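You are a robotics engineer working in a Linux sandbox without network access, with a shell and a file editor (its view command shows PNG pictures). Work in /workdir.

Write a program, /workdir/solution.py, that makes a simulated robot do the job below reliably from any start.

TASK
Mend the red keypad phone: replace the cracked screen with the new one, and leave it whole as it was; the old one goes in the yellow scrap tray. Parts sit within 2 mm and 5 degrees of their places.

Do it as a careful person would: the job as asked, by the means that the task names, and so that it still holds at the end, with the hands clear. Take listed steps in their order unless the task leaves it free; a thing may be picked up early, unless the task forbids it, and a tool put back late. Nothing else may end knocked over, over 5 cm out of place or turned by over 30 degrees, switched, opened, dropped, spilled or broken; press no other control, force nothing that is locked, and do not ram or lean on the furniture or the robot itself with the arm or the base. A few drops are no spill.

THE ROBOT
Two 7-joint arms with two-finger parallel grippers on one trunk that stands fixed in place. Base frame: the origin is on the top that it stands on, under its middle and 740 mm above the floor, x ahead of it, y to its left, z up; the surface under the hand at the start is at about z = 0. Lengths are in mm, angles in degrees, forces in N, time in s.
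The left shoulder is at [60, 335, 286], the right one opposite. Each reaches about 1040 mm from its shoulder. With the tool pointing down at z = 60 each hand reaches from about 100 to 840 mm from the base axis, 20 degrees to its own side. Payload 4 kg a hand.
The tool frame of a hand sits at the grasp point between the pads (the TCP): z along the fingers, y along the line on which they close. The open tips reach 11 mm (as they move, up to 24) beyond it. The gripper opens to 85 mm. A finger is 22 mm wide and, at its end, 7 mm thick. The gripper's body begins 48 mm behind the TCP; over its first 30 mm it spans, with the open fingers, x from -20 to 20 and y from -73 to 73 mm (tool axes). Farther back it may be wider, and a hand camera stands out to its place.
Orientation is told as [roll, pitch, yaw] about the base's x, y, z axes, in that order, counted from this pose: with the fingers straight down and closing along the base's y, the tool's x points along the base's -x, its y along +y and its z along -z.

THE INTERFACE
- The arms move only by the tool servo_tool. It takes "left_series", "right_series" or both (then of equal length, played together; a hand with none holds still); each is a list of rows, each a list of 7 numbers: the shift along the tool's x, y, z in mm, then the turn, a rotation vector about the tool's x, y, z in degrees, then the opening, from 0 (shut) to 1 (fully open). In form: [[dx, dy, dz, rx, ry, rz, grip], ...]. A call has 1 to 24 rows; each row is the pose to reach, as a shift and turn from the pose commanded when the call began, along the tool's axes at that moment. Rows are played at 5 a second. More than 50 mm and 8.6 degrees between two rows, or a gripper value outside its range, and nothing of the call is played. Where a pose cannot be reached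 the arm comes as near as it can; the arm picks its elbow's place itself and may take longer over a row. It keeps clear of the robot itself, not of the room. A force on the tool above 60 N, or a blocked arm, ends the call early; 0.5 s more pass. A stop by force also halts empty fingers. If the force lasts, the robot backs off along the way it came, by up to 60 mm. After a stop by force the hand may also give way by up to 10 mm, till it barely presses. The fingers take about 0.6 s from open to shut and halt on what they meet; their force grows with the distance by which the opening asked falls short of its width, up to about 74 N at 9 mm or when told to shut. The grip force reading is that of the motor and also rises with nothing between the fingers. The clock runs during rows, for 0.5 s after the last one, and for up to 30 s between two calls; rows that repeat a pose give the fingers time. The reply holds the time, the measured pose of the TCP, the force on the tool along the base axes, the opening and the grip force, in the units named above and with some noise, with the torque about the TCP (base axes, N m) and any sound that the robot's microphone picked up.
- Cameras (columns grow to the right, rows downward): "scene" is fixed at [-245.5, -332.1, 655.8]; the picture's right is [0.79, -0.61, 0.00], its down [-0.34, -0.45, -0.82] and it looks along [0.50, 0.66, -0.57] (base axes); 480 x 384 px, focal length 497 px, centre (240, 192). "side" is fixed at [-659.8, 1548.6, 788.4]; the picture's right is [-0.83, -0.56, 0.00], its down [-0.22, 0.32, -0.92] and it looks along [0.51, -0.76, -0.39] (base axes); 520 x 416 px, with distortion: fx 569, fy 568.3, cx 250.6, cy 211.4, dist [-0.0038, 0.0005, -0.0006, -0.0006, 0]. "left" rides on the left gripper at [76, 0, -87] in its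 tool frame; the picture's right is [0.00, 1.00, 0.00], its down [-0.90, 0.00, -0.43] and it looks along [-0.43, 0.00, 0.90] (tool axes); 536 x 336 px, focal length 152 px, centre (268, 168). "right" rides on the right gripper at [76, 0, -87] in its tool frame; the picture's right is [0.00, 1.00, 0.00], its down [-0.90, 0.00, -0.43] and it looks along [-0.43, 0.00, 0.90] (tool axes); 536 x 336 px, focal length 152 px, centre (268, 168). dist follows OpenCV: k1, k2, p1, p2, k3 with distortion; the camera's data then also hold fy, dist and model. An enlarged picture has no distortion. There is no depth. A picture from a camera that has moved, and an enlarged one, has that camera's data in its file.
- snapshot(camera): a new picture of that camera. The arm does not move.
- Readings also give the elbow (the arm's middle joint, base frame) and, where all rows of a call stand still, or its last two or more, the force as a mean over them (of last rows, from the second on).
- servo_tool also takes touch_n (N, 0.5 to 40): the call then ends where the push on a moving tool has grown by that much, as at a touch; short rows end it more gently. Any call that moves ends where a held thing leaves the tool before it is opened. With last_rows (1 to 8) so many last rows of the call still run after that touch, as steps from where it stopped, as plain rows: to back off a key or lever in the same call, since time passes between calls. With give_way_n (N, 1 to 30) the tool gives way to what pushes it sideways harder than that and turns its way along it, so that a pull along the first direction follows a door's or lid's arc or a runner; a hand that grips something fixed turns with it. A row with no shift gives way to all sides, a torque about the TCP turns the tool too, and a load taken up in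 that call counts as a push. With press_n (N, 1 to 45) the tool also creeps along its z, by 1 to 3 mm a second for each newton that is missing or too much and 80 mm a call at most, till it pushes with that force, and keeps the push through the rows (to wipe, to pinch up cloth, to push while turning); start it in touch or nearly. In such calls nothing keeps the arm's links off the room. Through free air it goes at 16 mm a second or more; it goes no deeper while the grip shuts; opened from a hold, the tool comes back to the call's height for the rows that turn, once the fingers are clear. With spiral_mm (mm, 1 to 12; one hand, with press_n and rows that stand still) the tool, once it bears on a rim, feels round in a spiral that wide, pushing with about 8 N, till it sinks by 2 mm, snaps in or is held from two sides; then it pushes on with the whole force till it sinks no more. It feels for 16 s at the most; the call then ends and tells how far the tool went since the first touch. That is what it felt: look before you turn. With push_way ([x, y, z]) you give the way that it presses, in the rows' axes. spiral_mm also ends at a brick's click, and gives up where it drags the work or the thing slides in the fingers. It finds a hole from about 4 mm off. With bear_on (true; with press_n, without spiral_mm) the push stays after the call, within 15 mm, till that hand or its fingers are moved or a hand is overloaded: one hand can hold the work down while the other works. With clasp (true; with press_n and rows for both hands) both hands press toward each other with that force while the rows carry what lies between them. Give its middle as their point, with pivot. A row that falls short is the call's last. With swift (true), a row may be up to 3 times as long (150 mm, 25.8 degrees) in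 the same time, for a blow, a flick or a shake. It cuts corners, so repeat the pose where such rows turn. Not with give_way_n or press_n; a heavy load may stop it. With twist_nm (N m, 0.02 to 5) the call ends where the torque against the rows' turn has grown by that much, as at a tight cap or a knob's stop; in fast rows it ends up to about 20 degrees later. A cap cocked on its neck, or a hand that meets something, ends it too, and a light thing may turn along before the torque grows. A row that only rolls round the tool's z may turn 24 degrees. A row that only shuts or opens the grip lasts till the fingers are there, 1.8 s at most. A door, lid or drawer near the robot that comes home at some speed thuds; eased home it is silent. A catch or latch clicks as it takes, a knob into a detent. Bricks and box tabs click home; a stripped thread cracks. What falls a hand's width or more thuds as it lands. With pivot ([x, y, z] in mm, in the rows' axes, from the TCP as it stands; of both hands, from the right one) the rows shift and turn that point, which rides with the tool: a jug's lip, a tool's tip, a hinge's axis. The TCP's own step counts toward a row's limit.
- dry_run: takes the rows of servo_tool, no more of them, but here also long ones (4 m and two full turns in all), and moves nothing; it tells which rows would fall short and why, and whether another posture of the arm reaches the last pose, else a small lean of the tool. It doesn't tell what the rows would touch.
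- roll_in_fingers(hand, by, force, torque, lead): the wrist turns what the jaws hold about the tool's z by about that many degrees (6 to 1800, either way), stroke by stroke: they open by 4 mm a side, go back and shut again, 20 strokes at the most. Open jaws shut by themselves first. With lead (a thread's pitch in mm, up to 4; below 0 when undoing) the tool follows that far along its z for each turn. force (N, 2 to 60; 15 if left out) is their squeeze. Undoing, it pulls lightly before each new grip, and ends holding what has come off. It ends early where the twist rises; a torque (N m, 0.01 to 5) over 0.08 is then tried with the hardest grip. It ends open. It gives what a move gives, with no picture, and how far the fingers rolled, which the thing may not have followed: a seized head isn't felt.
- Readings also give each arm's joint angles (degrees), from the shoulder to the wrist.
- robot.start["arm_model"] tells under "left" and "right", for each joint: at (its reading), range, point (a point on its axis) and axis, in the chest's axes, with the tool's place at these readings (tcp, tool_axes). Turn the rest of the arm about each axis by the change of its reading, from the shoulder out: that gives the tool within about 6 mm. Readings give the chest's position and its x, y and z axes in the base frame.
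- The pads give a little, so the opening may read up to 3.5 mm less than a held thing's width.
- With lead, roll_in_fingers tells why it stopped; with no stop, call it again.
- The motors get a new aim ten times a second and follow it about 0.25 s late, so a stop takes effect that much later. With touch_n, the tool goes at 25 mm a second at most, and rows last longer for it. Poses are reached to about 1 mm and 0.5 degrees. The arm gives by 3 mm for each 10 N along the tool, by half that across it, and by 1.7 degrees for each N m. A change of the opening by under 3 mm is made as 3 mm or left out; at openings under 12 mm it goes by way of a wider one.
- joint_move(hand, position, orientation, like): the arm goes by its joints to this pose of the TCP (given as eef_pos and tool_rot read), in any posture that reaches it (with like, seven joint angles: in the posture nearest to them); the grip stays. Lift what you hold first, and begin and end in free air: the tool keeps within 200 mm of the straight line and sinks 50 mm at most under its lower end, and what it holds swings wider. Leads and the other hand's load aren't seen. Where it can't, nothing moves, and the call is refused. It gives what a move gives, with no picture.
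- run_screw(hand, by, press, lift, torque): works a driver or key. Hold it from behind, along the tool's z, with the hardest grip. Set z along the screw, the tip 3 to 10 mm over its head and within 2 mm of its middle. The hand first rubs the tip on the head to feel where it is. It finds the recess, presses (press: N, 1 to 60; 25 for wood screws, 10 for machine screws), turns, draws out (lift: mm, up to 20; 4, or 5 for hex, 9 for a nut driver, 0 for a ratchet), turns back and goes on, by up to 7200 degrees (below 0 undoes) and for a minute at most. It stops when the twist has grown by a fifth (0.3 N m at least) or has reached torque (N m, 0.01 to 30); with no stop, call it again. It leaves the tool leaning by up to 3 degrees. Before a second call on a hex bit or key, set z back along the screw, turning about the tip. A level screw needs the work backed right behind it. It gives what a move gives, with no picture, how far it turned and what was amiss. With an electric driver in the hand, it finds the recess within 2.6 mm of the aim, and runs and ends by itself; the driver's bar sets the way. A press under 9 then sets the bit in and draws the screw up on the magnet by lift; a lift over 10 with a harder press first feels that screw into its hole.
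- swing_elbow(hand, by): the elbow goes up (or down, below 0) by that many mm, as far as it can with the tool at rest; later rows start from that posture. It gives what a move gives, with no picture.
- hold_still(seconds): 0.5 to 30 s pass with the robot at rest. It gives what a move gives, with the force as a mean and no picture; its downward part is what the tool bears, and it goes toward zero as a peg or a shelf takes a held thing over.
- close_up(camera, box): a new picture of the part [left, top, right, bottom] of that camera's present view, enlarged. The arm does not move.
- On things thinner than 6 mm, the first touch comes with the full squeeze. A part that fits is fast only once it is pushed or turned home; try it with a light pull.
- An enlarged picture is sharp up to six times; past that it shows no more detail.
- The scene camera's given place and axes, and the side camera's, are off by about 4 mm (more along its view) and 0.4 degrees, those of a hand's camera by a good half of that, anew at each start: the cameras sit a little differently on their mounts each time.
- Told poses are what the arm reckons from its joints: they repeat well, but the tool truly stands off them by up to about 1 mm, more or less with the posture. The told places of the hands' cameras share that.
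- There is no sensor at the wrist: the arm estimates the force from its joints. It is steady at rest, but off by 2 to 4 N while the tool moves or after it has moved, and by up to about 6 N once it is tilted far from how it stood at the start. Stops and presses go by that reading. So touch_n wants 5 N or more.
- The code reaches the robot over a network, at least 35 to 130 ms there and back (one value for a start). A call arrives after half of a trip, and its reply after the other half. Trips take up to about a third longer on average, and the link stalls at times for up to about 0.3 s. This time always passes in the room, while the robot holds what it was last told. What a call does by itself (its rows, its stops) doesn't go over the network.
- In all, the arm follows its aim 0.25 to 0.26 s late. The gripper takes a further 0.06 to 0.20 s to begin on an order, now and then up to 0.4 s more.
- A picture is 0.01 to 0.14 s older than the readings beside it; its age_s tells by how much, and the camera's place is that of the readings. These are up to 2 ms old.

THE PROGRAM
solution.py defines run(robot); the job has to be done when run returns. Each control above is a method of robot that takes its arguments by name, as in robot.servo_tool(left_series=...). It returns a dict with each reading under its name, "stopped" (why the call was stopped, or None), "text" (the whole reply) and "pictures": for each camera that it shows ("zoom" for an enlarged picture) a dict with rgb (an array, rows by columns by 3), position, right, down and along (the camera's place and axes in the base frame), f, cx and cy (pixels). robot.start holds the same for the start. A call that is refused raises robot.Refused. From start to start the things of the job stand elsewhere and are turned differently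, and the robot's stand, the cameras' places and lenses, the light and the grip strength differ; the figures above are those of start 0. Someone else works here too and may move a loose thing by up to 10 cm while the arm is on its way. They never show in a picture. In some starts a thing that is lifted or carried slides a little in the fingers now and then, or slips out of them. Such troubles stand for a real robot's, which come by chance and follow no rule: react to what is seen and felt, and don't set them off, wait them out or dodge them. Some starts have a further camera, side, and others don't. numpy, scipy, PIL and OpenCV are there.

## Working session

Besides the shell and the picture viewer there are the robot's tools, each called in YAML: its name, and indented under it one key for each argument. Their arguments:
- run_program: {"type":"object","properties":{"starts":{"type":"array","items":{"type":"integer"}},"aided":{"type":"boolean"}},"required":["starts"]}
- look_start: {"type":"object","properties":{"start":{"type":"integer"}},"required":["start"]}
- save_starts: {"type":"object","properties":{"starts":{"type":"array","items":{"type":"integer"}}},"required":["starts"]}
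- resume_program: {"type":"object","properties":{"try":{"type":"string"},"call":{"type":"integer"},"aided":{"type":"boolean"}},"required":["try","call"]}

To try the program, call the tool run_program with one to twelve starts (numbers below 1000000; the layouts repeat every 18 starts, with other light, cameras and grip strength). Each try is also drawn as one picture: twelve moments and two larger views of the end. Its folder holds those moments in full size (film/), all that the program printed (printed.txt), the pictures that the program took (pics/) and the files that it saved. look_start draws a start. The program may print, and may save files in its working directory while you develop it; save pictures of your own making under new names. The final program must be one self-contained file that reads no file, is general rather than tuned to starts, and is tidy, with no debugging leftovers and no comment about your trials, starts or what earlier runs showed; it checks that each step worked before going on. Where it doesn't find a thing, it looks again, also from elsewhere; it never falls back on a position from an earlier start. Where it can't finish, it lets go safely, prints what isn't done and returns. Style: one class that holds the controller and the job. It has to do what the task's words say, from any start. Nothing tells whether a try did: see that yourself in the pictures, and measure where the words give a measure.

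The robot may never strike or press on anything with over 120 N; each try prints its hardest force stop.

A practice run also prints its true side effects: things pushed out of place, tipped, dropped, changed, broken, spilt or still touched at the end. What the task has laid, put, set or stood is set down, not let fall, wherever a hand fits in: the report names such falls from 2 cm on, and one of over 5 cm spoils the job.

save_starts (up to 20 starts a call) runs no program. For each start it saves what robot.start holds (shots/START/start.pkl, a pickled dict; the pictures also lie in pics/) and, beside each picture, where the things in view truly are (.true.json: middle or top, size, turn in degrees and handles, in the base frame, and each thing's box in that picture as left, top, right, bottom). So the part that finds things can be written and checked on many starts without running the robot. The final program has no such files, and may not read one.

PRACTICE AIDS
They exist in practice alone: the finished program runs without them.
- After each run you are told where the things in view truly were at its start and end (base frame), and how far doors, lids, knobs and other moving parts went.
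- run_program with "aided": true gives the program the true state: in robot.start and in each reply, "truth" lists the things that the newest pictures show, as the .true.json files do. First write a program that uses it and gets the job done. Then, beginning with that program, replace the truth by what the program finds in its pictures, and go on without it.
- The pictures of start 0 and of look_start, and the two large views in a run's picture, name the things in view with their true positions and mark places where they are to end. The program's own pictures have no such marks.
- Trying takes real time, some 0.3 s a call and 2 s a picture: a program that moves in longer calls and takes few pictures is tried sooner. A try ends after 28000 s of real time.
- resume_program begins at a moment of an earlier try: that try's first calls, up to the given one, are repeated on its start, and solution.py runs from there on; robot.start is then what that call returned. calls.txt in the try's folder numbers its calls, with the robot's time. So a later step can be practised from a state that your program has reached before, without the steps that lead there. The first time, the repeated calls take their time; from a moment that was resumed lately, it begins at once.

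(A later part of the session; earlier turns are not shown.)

run_program:
  starts: [2000,2001,2002,2003,2004,2005,2006,2007,2008,2009,2010,2011]

```text
start 2000: the program ran to its end; ended at 445 s after 350 calls; force stops 0; side effects: none; picture: runs/071_start2000/film.png
truly, at the start (base frame, mm): new screen middle [213.0, 168.0, 13.0], turned -90.0 degrees; red faceplate middle [175.0, 340.0, 19.0], turned -90.0 degrees; inner frame middle [175.0, 340.0, 24.0], turned -90.0 degrees; red battery cover middle [175.0, 340.0, 24.0], turned -90.0 degrees; yellow scrap tray top [80.0, 155.0, 4.0], turned -90.0 degrees; keypad phone leaflet middle [472.0, 265.0, 133.0], turned -95.0 degrees; screen rest middle [208.0, 168.0, 6.0], turned -90.0 degrees; ribbed rest middle [155.0, 540.0, 6.0], turned -90.0 degrees; yellow scrap tray middle [80.0, 155.0, 13.0], turned -90.0 degrees
truly, at the end (base frame, mm): new screen middle [175.0, 366.0, 18.0], turned -90.0 degrees; red faceplate middle [175.0, 340.0, 19.0], turned -90.0 degrees; inner frame middle [175.0, 340.0, 24.0], turned -90.0 degrees; red battery cover middle [175.0, 340.0, 24.0], turned -90.0 degrees; cracked screen middle [78.0, 157.0, 6.0], turned -55.0 degrees; yellow scrap tray top [80.0, 155.0, 4.0], turned -90.0 degrees; screen rest middle [208.0, 168.0, 6.0], turned -90.0 degrees; ribbed rest middle [155.0, 540.0, 6.0], turned -90.0 degrees; yellow scrap tray middle [80.0, 155.0, 13.0], turned -90.0 degrees; keypad phone leaflet middle [472.0, 265.0, 133.0], turned -95.0 degrees
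Done: the phone is whole with its new screen, and the cracked one is in the scrap tray.

start 2001: the program ran to its end; ended at 422 s after 333 calls; force stops 0; side effects: none; picture: runs/071_start2001/film.png
truly, at the start (base frame, mm): new screen middle [268.0, 199.0, 13.0], turned -69.0 degrees; red faceplate middle [175.0, 340.0, 19.0], turned -90.0 degrees; inner frame middle [175.0, 340.0, 24.0], turned -90.0 degrees; red battery cover middle [175.0, 340.0, 24.0], turned -90.0 degrees; yellow scrap tray top [80.0, 155.0, 4.0], turned -90.0 degrees; keypad phone leaflet middle [479.0, 214.0, 133.0], turned -93.0 degrees; screen rest middle [263.0, 197.0, 6.0], turned -69.0 degrees; ribbed rest middle [155.0, 540.0, 6.0], turned -90.0 degrees; yellow scrap tray middle [80.0, 155.0, 13.0], turned -90.0 degrees
truly, at the end (base frame, mm): new screen middle [175.0, 366.0, 18.0], turned -90.0 degrees; red faceplate middle [175.0, 340.0, 19.0], turned -90.0 degrees; inner frame middle [175.0, 340.0, 24.0], turned -90.0 degrees; red battery cover middle [175.0, 340.0, 24.0], turned -90.0 degrees; cracked screen middle [75.0, 158.0, 6.0], turned -55.0 degrees; yellow scrap tray top [80.0, 155.0, 4.0], turned -90.0 degrees; screen rest middle [263.0, 197.0, 6.0], turned -69.0 degrees; ribbed rest middle [155.0, 540.0, 6.0], turned -90.0 degrees; yellow scrap tray middle [80.0, 155.0, 13.0], turned -90.0 degrees; keypad phone leaflet middle [479.0, 214.0, 133.0], turned -93.0 degrees
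Done: the phone is whole with its new screen, and the cracked one is in the scrap tray.

start 2002: the program ran to its end; ended at 442 s after 349 calls; force stops 0; side effects: none; picture: runs/071_start2002/film.png
truly, at the start (base frame, mm): new screen middle [213.0, 136.0, 13.0], turned -84.0 degrees; red faceplate middle [175.0, 340.0, 19.0], turned -90.0 degrees; inner frame middle [175.0, 340.0, 24.0], turned -90.0 degrees; red battery cover middle [175.0, 340.0, 24.0], turned -90.0 degrees; keypad phone leaflet middle [453.0, 222.0, 133.0], turned -90.0 degrees; screen rest middle [208.0, 135.0, 6.0], turned -84.0 degrees; yellow scrap tray middle [80.0, 155.0, 13.0], turned -90.0 degrees; ribbed rest middle [155.0, 540.0, 6.0], turned -90.0 degrees
truly, at the end (base frame, mm): new screen middle [175.0, 366.0, 18.0], turned -90.0 degrees; red faceplate middle [175.0, 340.0, 19.0], turned -90.0 degrees; inner frame middle [175.0, 340.0, 24.0], turned -90.0 degrees; red battery cover middle [175.0, 340.0, 24.0], turned -90.0 degrees; cracked screen middle [75.0, 157.0, 6.0], turned -55.0 degrees; yellow scrap tray top [80.0, 155.0, 4.0], turned -90.0 degrees; screen rest middle [208.0, 135.0, 6.0], turned -84.0 degrees; ribbed rest middle [155.0, 540.0, 6.0], turned -90.0 degrees; keypad phone leaflet middle [453.0, 222.0, 133.0], turned -90.0 degrees; yellow scrap tray middle [80.0, 155.0, 13.0], turned -90.0 degrees
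Done: the phone is whole with its new screen, and the cracked one is in the scrap tray.

start 2003: the program ran to its end; ended at 435 s after 335 calls; force stops 0; side effects: none; picture: runs/071_start2003/film.png
truly, at the start (base frame, mm): new screen middle [267.0, 202.0, 13.0], turned -111.0 degrees; red faceplate middle [175.0, 340.0, 19.0], turned -90.0 degrees; inner frame middle [175.0, 340.0, 24.0], turned -90.0 degrees; red battery cover middle [175.0, 340.0, 24.0], turned -90.0 degrees; yellow scrap tray top [80.0, 155.0, 4.0], turned -90.0 degrees; keypad phone leaflet middle [461.0, 362.0, 133.0], turned -100.0 degrees; screen rest middle [262.0, 204.0, 6.0], turned -111.0 degrees; ribbed rest middle [155.0, 540.0, 6.0], turned -90.0 degrees; yellow scrap tray middle [80.0, 155.0, 13.0], turned -90.0 degrees
truly, at the end (base frame, mm): new screen middle [175.0, 366.0, 18.0], turned -90.0 degrees; red faceplate middle [175.0, 340.0, 19.0], turned -90.0 degrees; inner frame middle [175.0, 340.0, 24.0], turned -90.0 degrees; red battery cover middle [175.0, 340.0, 24.0], turned -90.0 degrees; cracked screen middle [76.0, 159.0, 6.0], turned -55.0 degrees; yellow scrap tray top [80.0, 155.0, 4.0], turned -90.0 degrees; ribbed rest middle [155.0, 540.0, 6.0], turned -90.0 degrees; screen rest middle [262.0, 204.0, 6.0], turned -111.0 degrees; yellow scrap tray middle [80.0, 155.0, 13.0], turned -90.0 degrees; keypad phone leaflet middle [461.0, 362.0, 133.0], turned -100.0 degrees
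Done: the phone is whole with its new screen, and the cracked one is in the scrap tray.

start 2004: the program ran to its end; ended at 412 s after 324 calls; force stops 0; side effects: none; picture: runs/071_start2004/film.png
truly, at the start (base frame, mm): new screen middle [254.0, 165.0, 13.0], turned -61.0 degrees; red faceplate middle [175.0, 340.0, 19.0], turned -90.0 degrees; inner frame middle [175.0, 340.0, 24.0], turned -90.0 degrees; red battery cover middle [175.0, 340.0, 24.0], turned -90.0 degrees; yellow scrap tray top [80.0, 155.0, 4.0], turned -90.0 degrees; keypad phone leaflet middle [492.0, 263.0, 133.0], turned -90.0 degrees; screen rest middle [249.0, 163.0, 6.0], turned -61.0 degrees; ribbed rest middle [155.0, 540.0, 6.0], turned -90.0 degrees; yellow scrap tray middle [80.0, 155.0, 13.0], turned -90.0 degrees
truly, at the end (base frame, mm): new screen middle [175.0, 366.0, 18.0], turned -90.0 degrees; inner frame middle [175.0, 340.0, 24.0], turned -90.0 degrees; red battery cover middle [175.0, 340.0, 24.0], turned -90.0 degrees; cracked screen middle [76.0, 157.0, 6.0], turned -55.0 degrees; yellow scrap tray top [80.0, 155.0, 4.0], turned -90.0 degrees; screen rest middle [249.0, 163.0, 6.0], turned -61.0 degrees; ribbed rest middle [155.0, 540.0, 6.0], turned -90.0 degrees; yellow scrap tray middle [80.0, 155.0, 13.0], turned -90.0 degrees; keypad phone leaflet middle [492.0, 263.0, 133.0], turned -90.0 degrees
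Done: the phone is whole with its new screen, and the cracked one is in the scrap tray.

start 2005: the program ran to its end; ended at 409 s after 320 calls; force stops 0; side effects: none; picture: runs/071_start2005/film.png
truly, at the start (base frame, mm): new screen middle [282.0, 146.0, 13.0], turned -70.0 degrees; red faceplate middle [175.0, 340.0, 19.0], turned -90.0 degrees; inner frame middle [175.0, 340.0, 24.0], turned -90.0 degrees; red battery cover middle [175.0, 340.0, 24.0], turned -90.0 degrees; yellow scrap tray top [80.0, 155.0, 4.0], turned -90.0 degrees; keypad phone leaflet middle [467.0, 283.0, 133.0], turned -86.0 degrees; screen rest middle [277.0, 144.0, 6.0], turned -70.0 degrees; ribbed rest middle [155.0, 540.0, 6.0], turned -90.0 degrees
truly, at the end (base frame, mm): new screen middle [175.0, 366.0, 18.0], turned -90.0 degrees; red faceplate middle [175.0, 340.0, 19.0], turned -90.0 degrees; inner frame middle [175.0, 340.0, 24.0], turned -90.0 degrees; red battery cover middle [175.0, 340.0, 24.0], turned -90.0 degrees; cracked screen middle [76.0, 157.0, 6.0], turned -55.0 degrees; yellow scrap tray top [80.0, 155.0, 4.0], turned -90.0 degrees; screen rest middle [277.0, 144.0, 6.0], turned -70.0 degrees; ribbed rest middle [155.0, 540.0, 6.0], turned -90.0 degrees; yellow scrap tray middle [80.0, 155.0, 13.0], turned -90.0 degrees; keypad phone leaflet middle [467.0, 283.0, 133.0], turned -86.0 degrees
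Done: the phone is whole with its new screen, and the cracked one is in the scrap tray.

start 2006: the program ran to its end; ended at 409 s after 330 calls; force stops 0; side effects: none; picture: runs/071_start2006/film.png
truly, at the start (base frame, mm): new screen middle [224.0, 166.0, 13.0], turned -76.0 degrees; red faceplate middle [175.0, 340.0, 19.0], turned -90.0 degrees; inner frame middle [175.0, 340.0, 24.0], turned -90.0 degrees; red battery cover middle [175.0, 340.0, 24.0], turned -90.0 degrees; yellow scrap tray top [80.0, 155.0, 4.0], turned -90.0 degrees; keypad phone leaflet middle [471.0, 376.0, 133.0], turned -79.0 degrees; screen rest middle [219.0, 165.0, 6.0], turned -76.0 degrees; yellow scrap tray middle [80.0, 155.0, 13.0], turned -90.0 degrees
truly, at the end (base frame, mm): new screen middle [175.0, 366.0, 18.0], turned -90.0 degrees; red faceplate middle [175.0, 340.0, 19.0], turned -90.0 degrees; inner frame middle [175.0, 340.0, 24.0], turned -90.0 degrees; red battery cover middle [175.0, 340.0, 24.0], turned -90.0 degrees; cracked screen middle [76.0, 157.0, 6.0], turned -55.0 degrees; yellow scrap tray top [80.0, 155.0, 4.0], turned -90.0 degrees; screen rest middle [219.0, 165.0, 6.0], turned -76.0 degrees; ribbed rest middle [155.0, 540.0, 6.0], turned -90.0 degrees; yellow scrap tray middle [80.0, 155.0, 13.0], turned -90.0 degrees; keypad phone leaflet middle [471.0, 376.0, 133.0], turned -79.0 degrees
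Done: the phone is whole with its new screen, and the cracked one is in the scrap tray.

start 2007: the program ran to its end; ended at 422 s after 332 calls; force stops 0; side effects: none; picture: runs/071_start2007/film.png
truly, at the start (base frame, mm): new screen middle [238.0, 177.0, 13.0], turned -84.0 degrees; red faceplate middle [175.0, 340.0, 19.0], turned -90.0 degrees; inner frame middle [175.0, 340.0, 24.0], turned -90.0 degrees; red battery cover middle [175.0, 340.0, 24.0], turned -90.0 degrees; yellow scrap tray top [80.0, 155.0, 4.0], turned -90.0 degrees; keypad phone leaflet middle [488.0, 276.0, 133.0], turned -98.0 degrees; screen rest middle [233.0, 176.0, 6.0], turned -84.0 degrees; ribbed rest middle [155.0, 540.0, 6.0], turned -90.0 degrees; yellow scrap tray middle [80.0, 155.0, 13.0], turned -90.0 degrees
truly, at the end (base frame, mm): new screen middle [175.0, 366.0, 18.0], turned -90.0 degrees; red faceplate middle [175.0, 340.0, 19.0], turned -90.0 degrees; inner frame middle [175.0, 340.0, 24.0], turned -90.0 degrees; red battery cover middle [175.0, 340.0, 24.0], turned -90.0 degrees; cracked screen middle [76.0, 157.0, 6.0], turned -55.0 degrees; yellow scrap tray top [80.0, 155.0, 4.0], turned -90.0 degrees; screen rest middle [233.0, 176.0, 6.0], turned -84.0 degrees; ribbed rest middle [155.0, 540.0, 6.0], turned -90.0 degrees; yellow scrap tray middle [80.0, 155.0, 13.0], turned -90.0 degrees; keypad phone leaflet middle [488.0, 276.0, 133.0], turned -98.0 degrees
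Done: the phone is whole with its new screen, and the cracked one is in the scrap tray.

start 2008: the program ran to its end; ended at 410 s after 303 calls; force stops 0; side effects: none; picture: runs/071_start2008/film.png
truly, at the start (base frame, mm): new screen middle [281.0, 300.0, 13.0], turned -78.0 degrees; red faceplate middle [175.0, 340.0, 19.0], turned -90.0 degrees; inner frame middle [175.0, 340.0, 24.0], turned -90.0 degrees; red battery cover middle [175.0, 340.0, 24.0], turned -90.0 degrees; yellow scrap tray top [80.0, 155.0, 4.0], turned -90.0 degrees; keypad phone leaflet middle [456.0, 223.0, 133.0], turned -85.0 degrees; ribbed rest middle [155.0, 540.0, 6.0], turned -90.0 degrees
truly, at the end (base frame, mm): new screen middle [175.0, 366.0, 18.0], turned -90.0 degrees; red faceplate middle [175.0, 340.0, 19.0], turned -90.0 degrees; inner frame middle [175.0, 340.0, 24.0], turned -90.0 degrees; red battery cover middle [175.0, 340.0, 24.0], turned -90.0 degrees; cracked screen middle [75.0, 158.0, 6.0], turned -55.0 degrees; yellow scrap tray top [80.0, 155.0, 4.0], turned -90.0 degrees; ribbed rest middle [155.0, 540.0, 6.0], turned -90.0 degrees; keypad phone leaflet middle [456.0, 223.0, 133.0], turned -85.0 degrees; yellow scrap tray middle [80.0, 155.0, 13.0], turned -90.0 degrees; screen rest middle [276.0, 299.0, 6.0], turned -78.0 degrees
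Done: the phone is whole with its new screen, and the cracked one is in the scrap tray.

start 2009: the program ran to its end; ended at 373 s after 290 calls; force stops 0; side effects: none; picture: runs/071_start2009/film.png
truly, at the start (base frame, mm): new screen middle [208.0, 155.0, 13.0], turned -71.0 degrees; red faceplate middle [175.0, 340.0, 19.0], turned -90.0 degrees; inner frame middle [175.0, 340.0, 24.0], turned -90.0 degrees; red battery cover middle [175.0, 340.0, 24.0], turned -90.0 degrees; yellow scrap tray top [80.0, 155.0, 4.0], turned -90.0 degrees; keypad phone leaflet middle [429.0, 310.0, 133.0], turned -92.0 degrees; screen rest middle [204.0, 153.0, 6.0], turned -71.0 degrees; yellow scrap tray middle [80.0, 155.0, 13.0], turned -90.0 degrees; ribbed rest middle [155.0, 540.0, 6.0], turned -90.0 degrees
truly, at the end (base frame, mm): new screen middle [175.0, 366.0, 18.0], turned -90.0 degrees; red faceplate middle [175.0, 340.0, 19.0], turned -90.0 degrees; inner frame middle [175.0, 340.0, 24.0], turned -90.0 degrees; red battery cover middle [175.0, 340.0, 24.0], turned -90.0 degrees; cracked screen middle [75.0, 158.0, 6.0], turned -55.0 degrees; yellow scrap tray top [80.0, 155.0, 4.0], turned -90.0 degrees; screen rest middle [204.0, 153.0, 6.0], turned -71.0 degrees; ribbed rest middle [155.0, 540.0, 6.0], turned -90.0 degrees; yellow scrap tray middle [80.0, 155.0, 13.0], turned -90.0 degrees; keypad phone leaflet middle [429.0, 310.0, 133.0], turned -92.0 degrees
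Done: the phone is whole with its new screen, and the cracked one is in the scrap tray.

start 2010: the program ran to its end; ended at 420 s after 329 calls; force stops 0; side effects: none; picture: runs/071_start2010/film.png
truly, at the start (base frame, mm): new screen middle [212.0, 149.0, 13.0], turned -101.0 degrees; red faceplate middle [175.0, 340.0, 19.0], turned -90.0 degrees; inner frame middle [175.0, 340.0, 24.0], turned -90.0 degrees; red battery cover middle [175.0, 340.0, 24.0], turned -90.0 degrees; keypad phone leaflet middle [434.0, 349.0, 133.0], turned -84.0 degrees; screen rest middle [207.0, 150.0, 6.0], turned -101.0 degrees; ribbed rest middle [155.0, 540.0, 6.0], turned -90.0 degrees; yellow scrap tray middle [80.0, 155.0, 13.0], turned -90.0 degrees
truly, at the end (base frame, mm): new screen middle [175.0, 366.0, 18.0], turned -90.0 degrees; red faceplate middle [175.0, 340.0, 19.0], turned -90.0 degrees; inner frame middle [175.0, 340.0, 24.0], turned -90.0 degrees; red battery cover middle [175.0, 340.0, 24.0], turned -90.0 degrees; cracked screen middle [75.0, 159.0, 6.0], turned -55.0 degrees; yellow scrap tray top [80.0, 155.0, 4.0], turned -90.0 degrees; screen rest middle [207.0, 150.0, 6.0], turned -101.0 degrees; ribbed rest middle [155.0, 540.0, 6.0], turned -90.0 degrees; yellow scrap tray middle [80.0, 155.0, 13.0], turned -90.0 degrees; keypad phone leaflet middle [434.0, 349.0, 133.0], turned -84.0 degrees
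Done: the phone is whole with its new screen, and the cracked one is in the scrap tray.

start 2011: the program ran to its end; ended at 412 s after 301 calls; force stops 0; side effects: none; picture: runs/071_start2011/film.png
truly, at the start (base frame, mm): new screen middle [298.0, 236.0, 13.0], turned -61.0 degrees; red faceplate middle [175.0, 340.0, 19.0], turned -90.0 degrees; inner frame middle [175.0, 340.0, 24.0], turned -90.0 degrees; red battery cover middle [175.0, 340.0, 24.0], turned -90.0 degrees; yellow scrap tray top [80.0, 155.0, 4.0], turned -90.0 degrees; keypad phone leaflet middle [495.0, 235.0, 133.0], turned -87.0 degrees; screen rest middle [293.0, 234.0, 6.0], turned -61.0 degrees; yellow scrap tray middle [80.0, 155.0, 13.0], turned -90.0 degrees; ribbed rest middle [155.0, 540.0, 6.0], turned -90.0 degrees
truly, at the end (base frame, mm): new screen middle [175.0, 366.0, 18.0], turned -90.0 degrees; red faceplate middle [175.0, 340.0, 19.0], turned -90.0 degrees; inner frame middle [175.0, 340.0, 24.0], turned -89.0 degrees; red battery cover middle [175.0, 340.0, 24.0], turned -90.0 degrees; cracked screen middle [75.0, 157.0, 6.0], turned -55.0 degrees; yellow scrap tray top [80.0, 155.0, 4.0], turned -90.0 degrees; ribbed rest middle [155.0, 540.0, 6.0], turned -90.0 degrees; screen rest middle [293.0, 234.0, 6.0], turned -61.0 degrees; yellow scrap tray middle [80.0, 155.0, 13.0], turned -90.0 degrees; keypad phone leaflet middle [495.0, 235.0, 133.0], turned -87.0 degrees
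Done: the phone is whole with its new screen, and the cracked one is in the scrap tray.
```

```bash
cd /workdir && cmp solution.py w/final_v2.py && echo same; ls runs | tail -14; for d in runs/071_*; do echo "$d $(wc -l < $d/calls.txt) $(grep -ci 'left the\|held thing\|slip' $d/calls.txt)"; cat $d/printed.txt | head -5; done; head -20 runs/071_start2000/calls.txt
```

```text
same
069_start27
070_start25
071_start2000
071_start2001
071_start2002
071_start2003
071_start2004
071_start2005
071_start2006
071_start2007
071_start2008
071_start2009
071_start2010
071_start2011
runs/071_start2000 350 0
Done: the phone is whole with its new screen, and the cracked one is in the scrap tray.
runs/071_start2001 333 0
Done: the phone is whole with its new screen, and the cracked one is in the scrap tray.
runs/071_start2002 349 0
Done: the phone is whole with its new screen, and the cracked one is in the scrap tray.
runs/071_start2003 335 0
Done: the phone is whole with its new screen, and the cracked one is in the scrap tray.
runs/071_start2004 324 0
Done: the phone is whole with its new screen, and the cracked one is in the scrap tray.
runs/071_start2005 320 0
Done: the phone is whole with its new screen, and the cracked one is in the scrap tray.
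runs/071_start2006 330 0
Done: the phone is whole with its new screen, and the cracked one is in the scrap tray.
runs/071_start2007 332 0
Done: the phone is whole with its new screen, and the cracked one is in the scrap tray.
runs/071_start2008 303 0
Done: the phone is whole with its new screen, and the cracked one is in the scrap tray.
runs/071_start2009 290 0
Done: the phone is whole with its new screen, and the cracked one is in the scrap tray.
runs/071_start2010 329 0
Done: the phone is whole with its new screen, and the cracked one is in the scrap tray.
runs/071_start2011 301 0
Done: the phone is whole with its new screen, and the cracked one is in the scrap tray.
1 1.2 s servo_tool
2 1.3 s close_up
3 3.1 s servo_tool
4 5.7 s servo_tool
5 7.1 s servo_tool
6 8.3 s servo_tool
7 8.4 s snapshot
8 9.2 s close_up
9 11.0 s servo_tool
10 14.0 s servo_tool
11 14.1 s close_up
12 15.8 s servo_tool
13 17.5 s servo_tool
14 18.3 s servo_tool
15 19.6 s servo_tool
16 19.7 s close_up
17 20.6 s servo_tool
18 20.7 s close_up
19 22.1 s servo_tool
20 23.7 s servo_tool
```

View /workdir/runs/071_start2000/film.png

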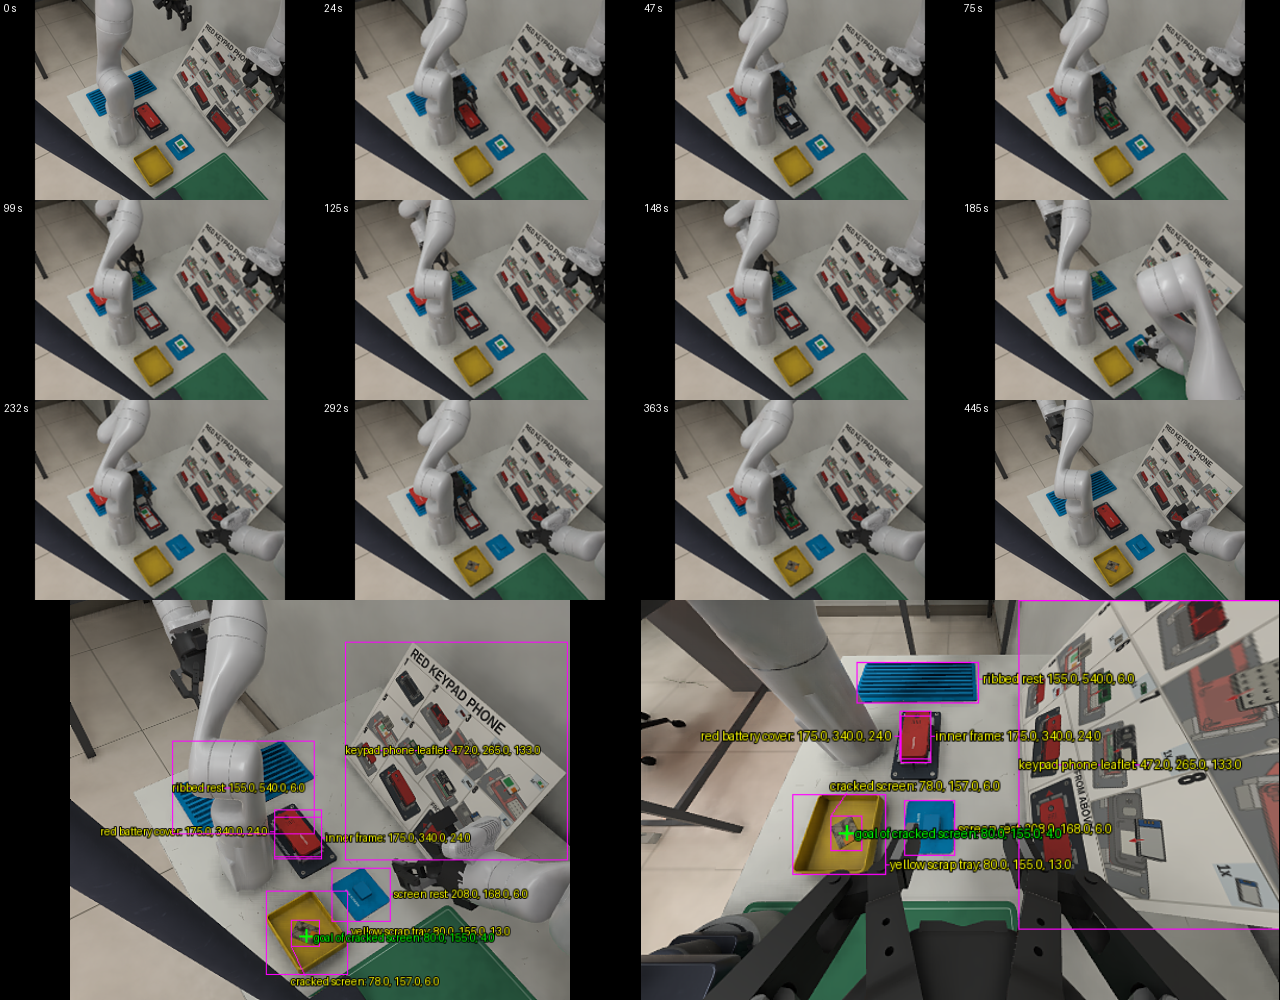

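```bash
cd /workdir && ls runs/071_start2000 runs/071_start2000/pics | head -60; cat runs/071_start2000/printed.txt; grep -n "print(" solution.py; wc -l solution.py; grep -n "def " solution.py
```

```text
runs/071_start2000:
calls.txt
film
film.png
pics
printed.txt
solution.py

runs/071_start2000/pics:
000_left.json
000_left.png
000_right.json
000_right.png
000_scene.json
000_scene.png
000_side.json
000_side.png
002_zoom.json
002_zoom.png
008_left.json
008_left.png
009_zoom.json
009_zoom.png
013_zoom.json
013_zoom.png
019_zoom.json
019_zoom.png
021_zoom.json
021_zoom.png
029_zoom.json
029_zoom.png
038_zoom.json
038_zoom.png
040_zoom.json
040_zoom.png
042_zoom.json
042_zoom.png
045_zoom.json
045_zoom.png
055_zoom.json
055_zoom.png
062_zoom.json
062_zoom.png
065_zoom.json
065_zoom.png
067_zoom.json
067_zoom.png
069_zoom.json
069_zoom.png
078_zoom.json
078_zoom.png
086_zoom.json
086_zoom.png
088_zoom.json
088_zoom.png
090_zoom.json
090_zoom.png
092_zoom.json
092_zoom.png
102_zoom.json
Done: the phone is whole with its new screen, and the cracked one is in the scrap tray.
1219:                print(f'Stopped: {trouble}. Not done: ' + ', '.join(title for title, _ in steps[index:]) + '.')
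1223:        print('Done: the phone is whole with its new screen, and the cracked one is in the scrap tray.')
1227 solution.py
25:def turn(rotvec):
29:def rotvec(R):
33:def pose(p=(0, 0, 0), R=np.eye(3)):
39:def inv(T):
43:def apply(T, points):
47:def moved(T, shift):
51:def heading(T):
55:def tilt(T):
59:def flat(x, y, z, yaw=0.0):
63:def wrap(angle, period=360):
67:def gap(A, B):
72:def blend(A, B, share):
77:def fingertip(opening):
82:def gripper_boxes(opening):
95:def line(a, b, normal, sign=0, spacing=1.5):
100:def box(y, width, length, z=0.0, corner=1.0, sign=0, sides='lrfb', spacing=1.5):
107:def ring(y, radius, z=0.0, sign=0):
147:def camera_pose(picture):
151:def project(view, points):
158:def sample(view, points, layer='root'):
163:def visible(view, points):
180:def colour_map(root, colour):
190:def edge_response(view, edges, T, reach):
207:def vote(view, edges, T, reach, swing):
226:def refine(view, edges, T, freedom, reaches):
255:def colour_fit(view, part, T):
267:def fit(view, part, guess, reach=4.0, swing=4.0, sway=4.0):
281:def best_of(results):
285:def fit_widely(view, part, guess):
298:def top_view(view, middle, half):
305:def candidates(view, part, middle, half, count=6):
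343:def search(view, part, middle, half):
356:def find_areas(view, colour, middle, half, size):
371:def camera_error(view, tool, opening):
397:def leaning(hand, swivel=90, lean=50):
401:def pad_corner(opening):
406:def within_lean(tool, opening, least=20, most=57):
413:def reach_for(hand, T, spot, opening, most=57):
418:def gripper_points(opening):
424:def lattice(width, length, z=0.0):
455:    def __init__(self, robot):
473:    def tool(self, hand):
477:    def opening(self, hand):
481:    def clicked(self):
485:    def series(self, hand, poses):
489:    def play(self, hand, poses, loaded=False, **options):
511:    def move(self, hand, *goals, step=30.0, **options):
520:    def can_reach(self, hand, poses):
523:    def rise(self, hand, height, step=10.0):
526:    def settle(self, hand, goal, sideways, height=0.5):
536:    def touch(self, hand, depth, force=6):
545:    def grip(self, hand, opening):
549:    def route(self, hand, start, goal, step):
561:    def travel(self, hand, goal, opening):
574:    def withdraw(self, hand):
585:    def view(self, hand, picture):
592:    def look(self, hand, points=None):
607:    def measure(self, hand, name, guess):
633:    def ground(self, points, but, margin=4):
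643:    def clearance(self, tool, name):
648:    def survey_from(self, hand, spot, half):
653:    def find(self, hand, name, spots):
668:    def hover(self, hand, name):
684:    def locate(self, hand, name):
692:    def tap(self, hand, T, opening=28):
704:    def seat(self, name):
707:    def slot(self, name):
710:    def lies_at(self, name, T, tolerance):
713:    def holds(self):
719:    def gauge(self):
728:    def let_go(self):
734:    def in_place(self, name):
739:    def grip_pose(self, hand, name, grip, depth):
743:    def on_rib(self, name, share):
752:    def choose_grip(self, hand, name, failed):
769:    def screen_under(self, name):
777:    def reach_to_screen(self, hand, name, deeper):
789:    def reach_down(self, hand, name, grip, deeper):
806:    def shove(self, hand, name):
830:    def tow(self, hand, name):
850:    def rock(self, hand, name):
860:    def lift(self, hand, name):
869:    def pick(self, hand, name):
899:    def outline(self, tool):
906:    def low_route(self, goal):
921:    def carry(self, goal):
938:    def put_down(self, floor):
951:    def lay_out(self, hand, name):
969:    def off_seat(self, name):
975:    def insert(self, name):
995:    def press(self, limit):
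1007:    def press_home(self, name):
1018:    def install(self, name):
1048:    def come_in(self, hand):
1061:    def survey(self):
1089:    def part_plate_from_screen(self):
1100:    def take_off(self, name, below):
1112:    def take_apart(self):
1124:    def find_tray(self):
1132:    def search_tray(self):
1140:    def help_right(self, name, trouble):
1148:    def bring_new_screen(self):
1161:    def tray_goal(self, name):
1171:    def in_tray(self, name):
1179:    def scrap(self, name):
1197:    def give_up(self):
1207:    def run(self):
1226:def run(robot):
```

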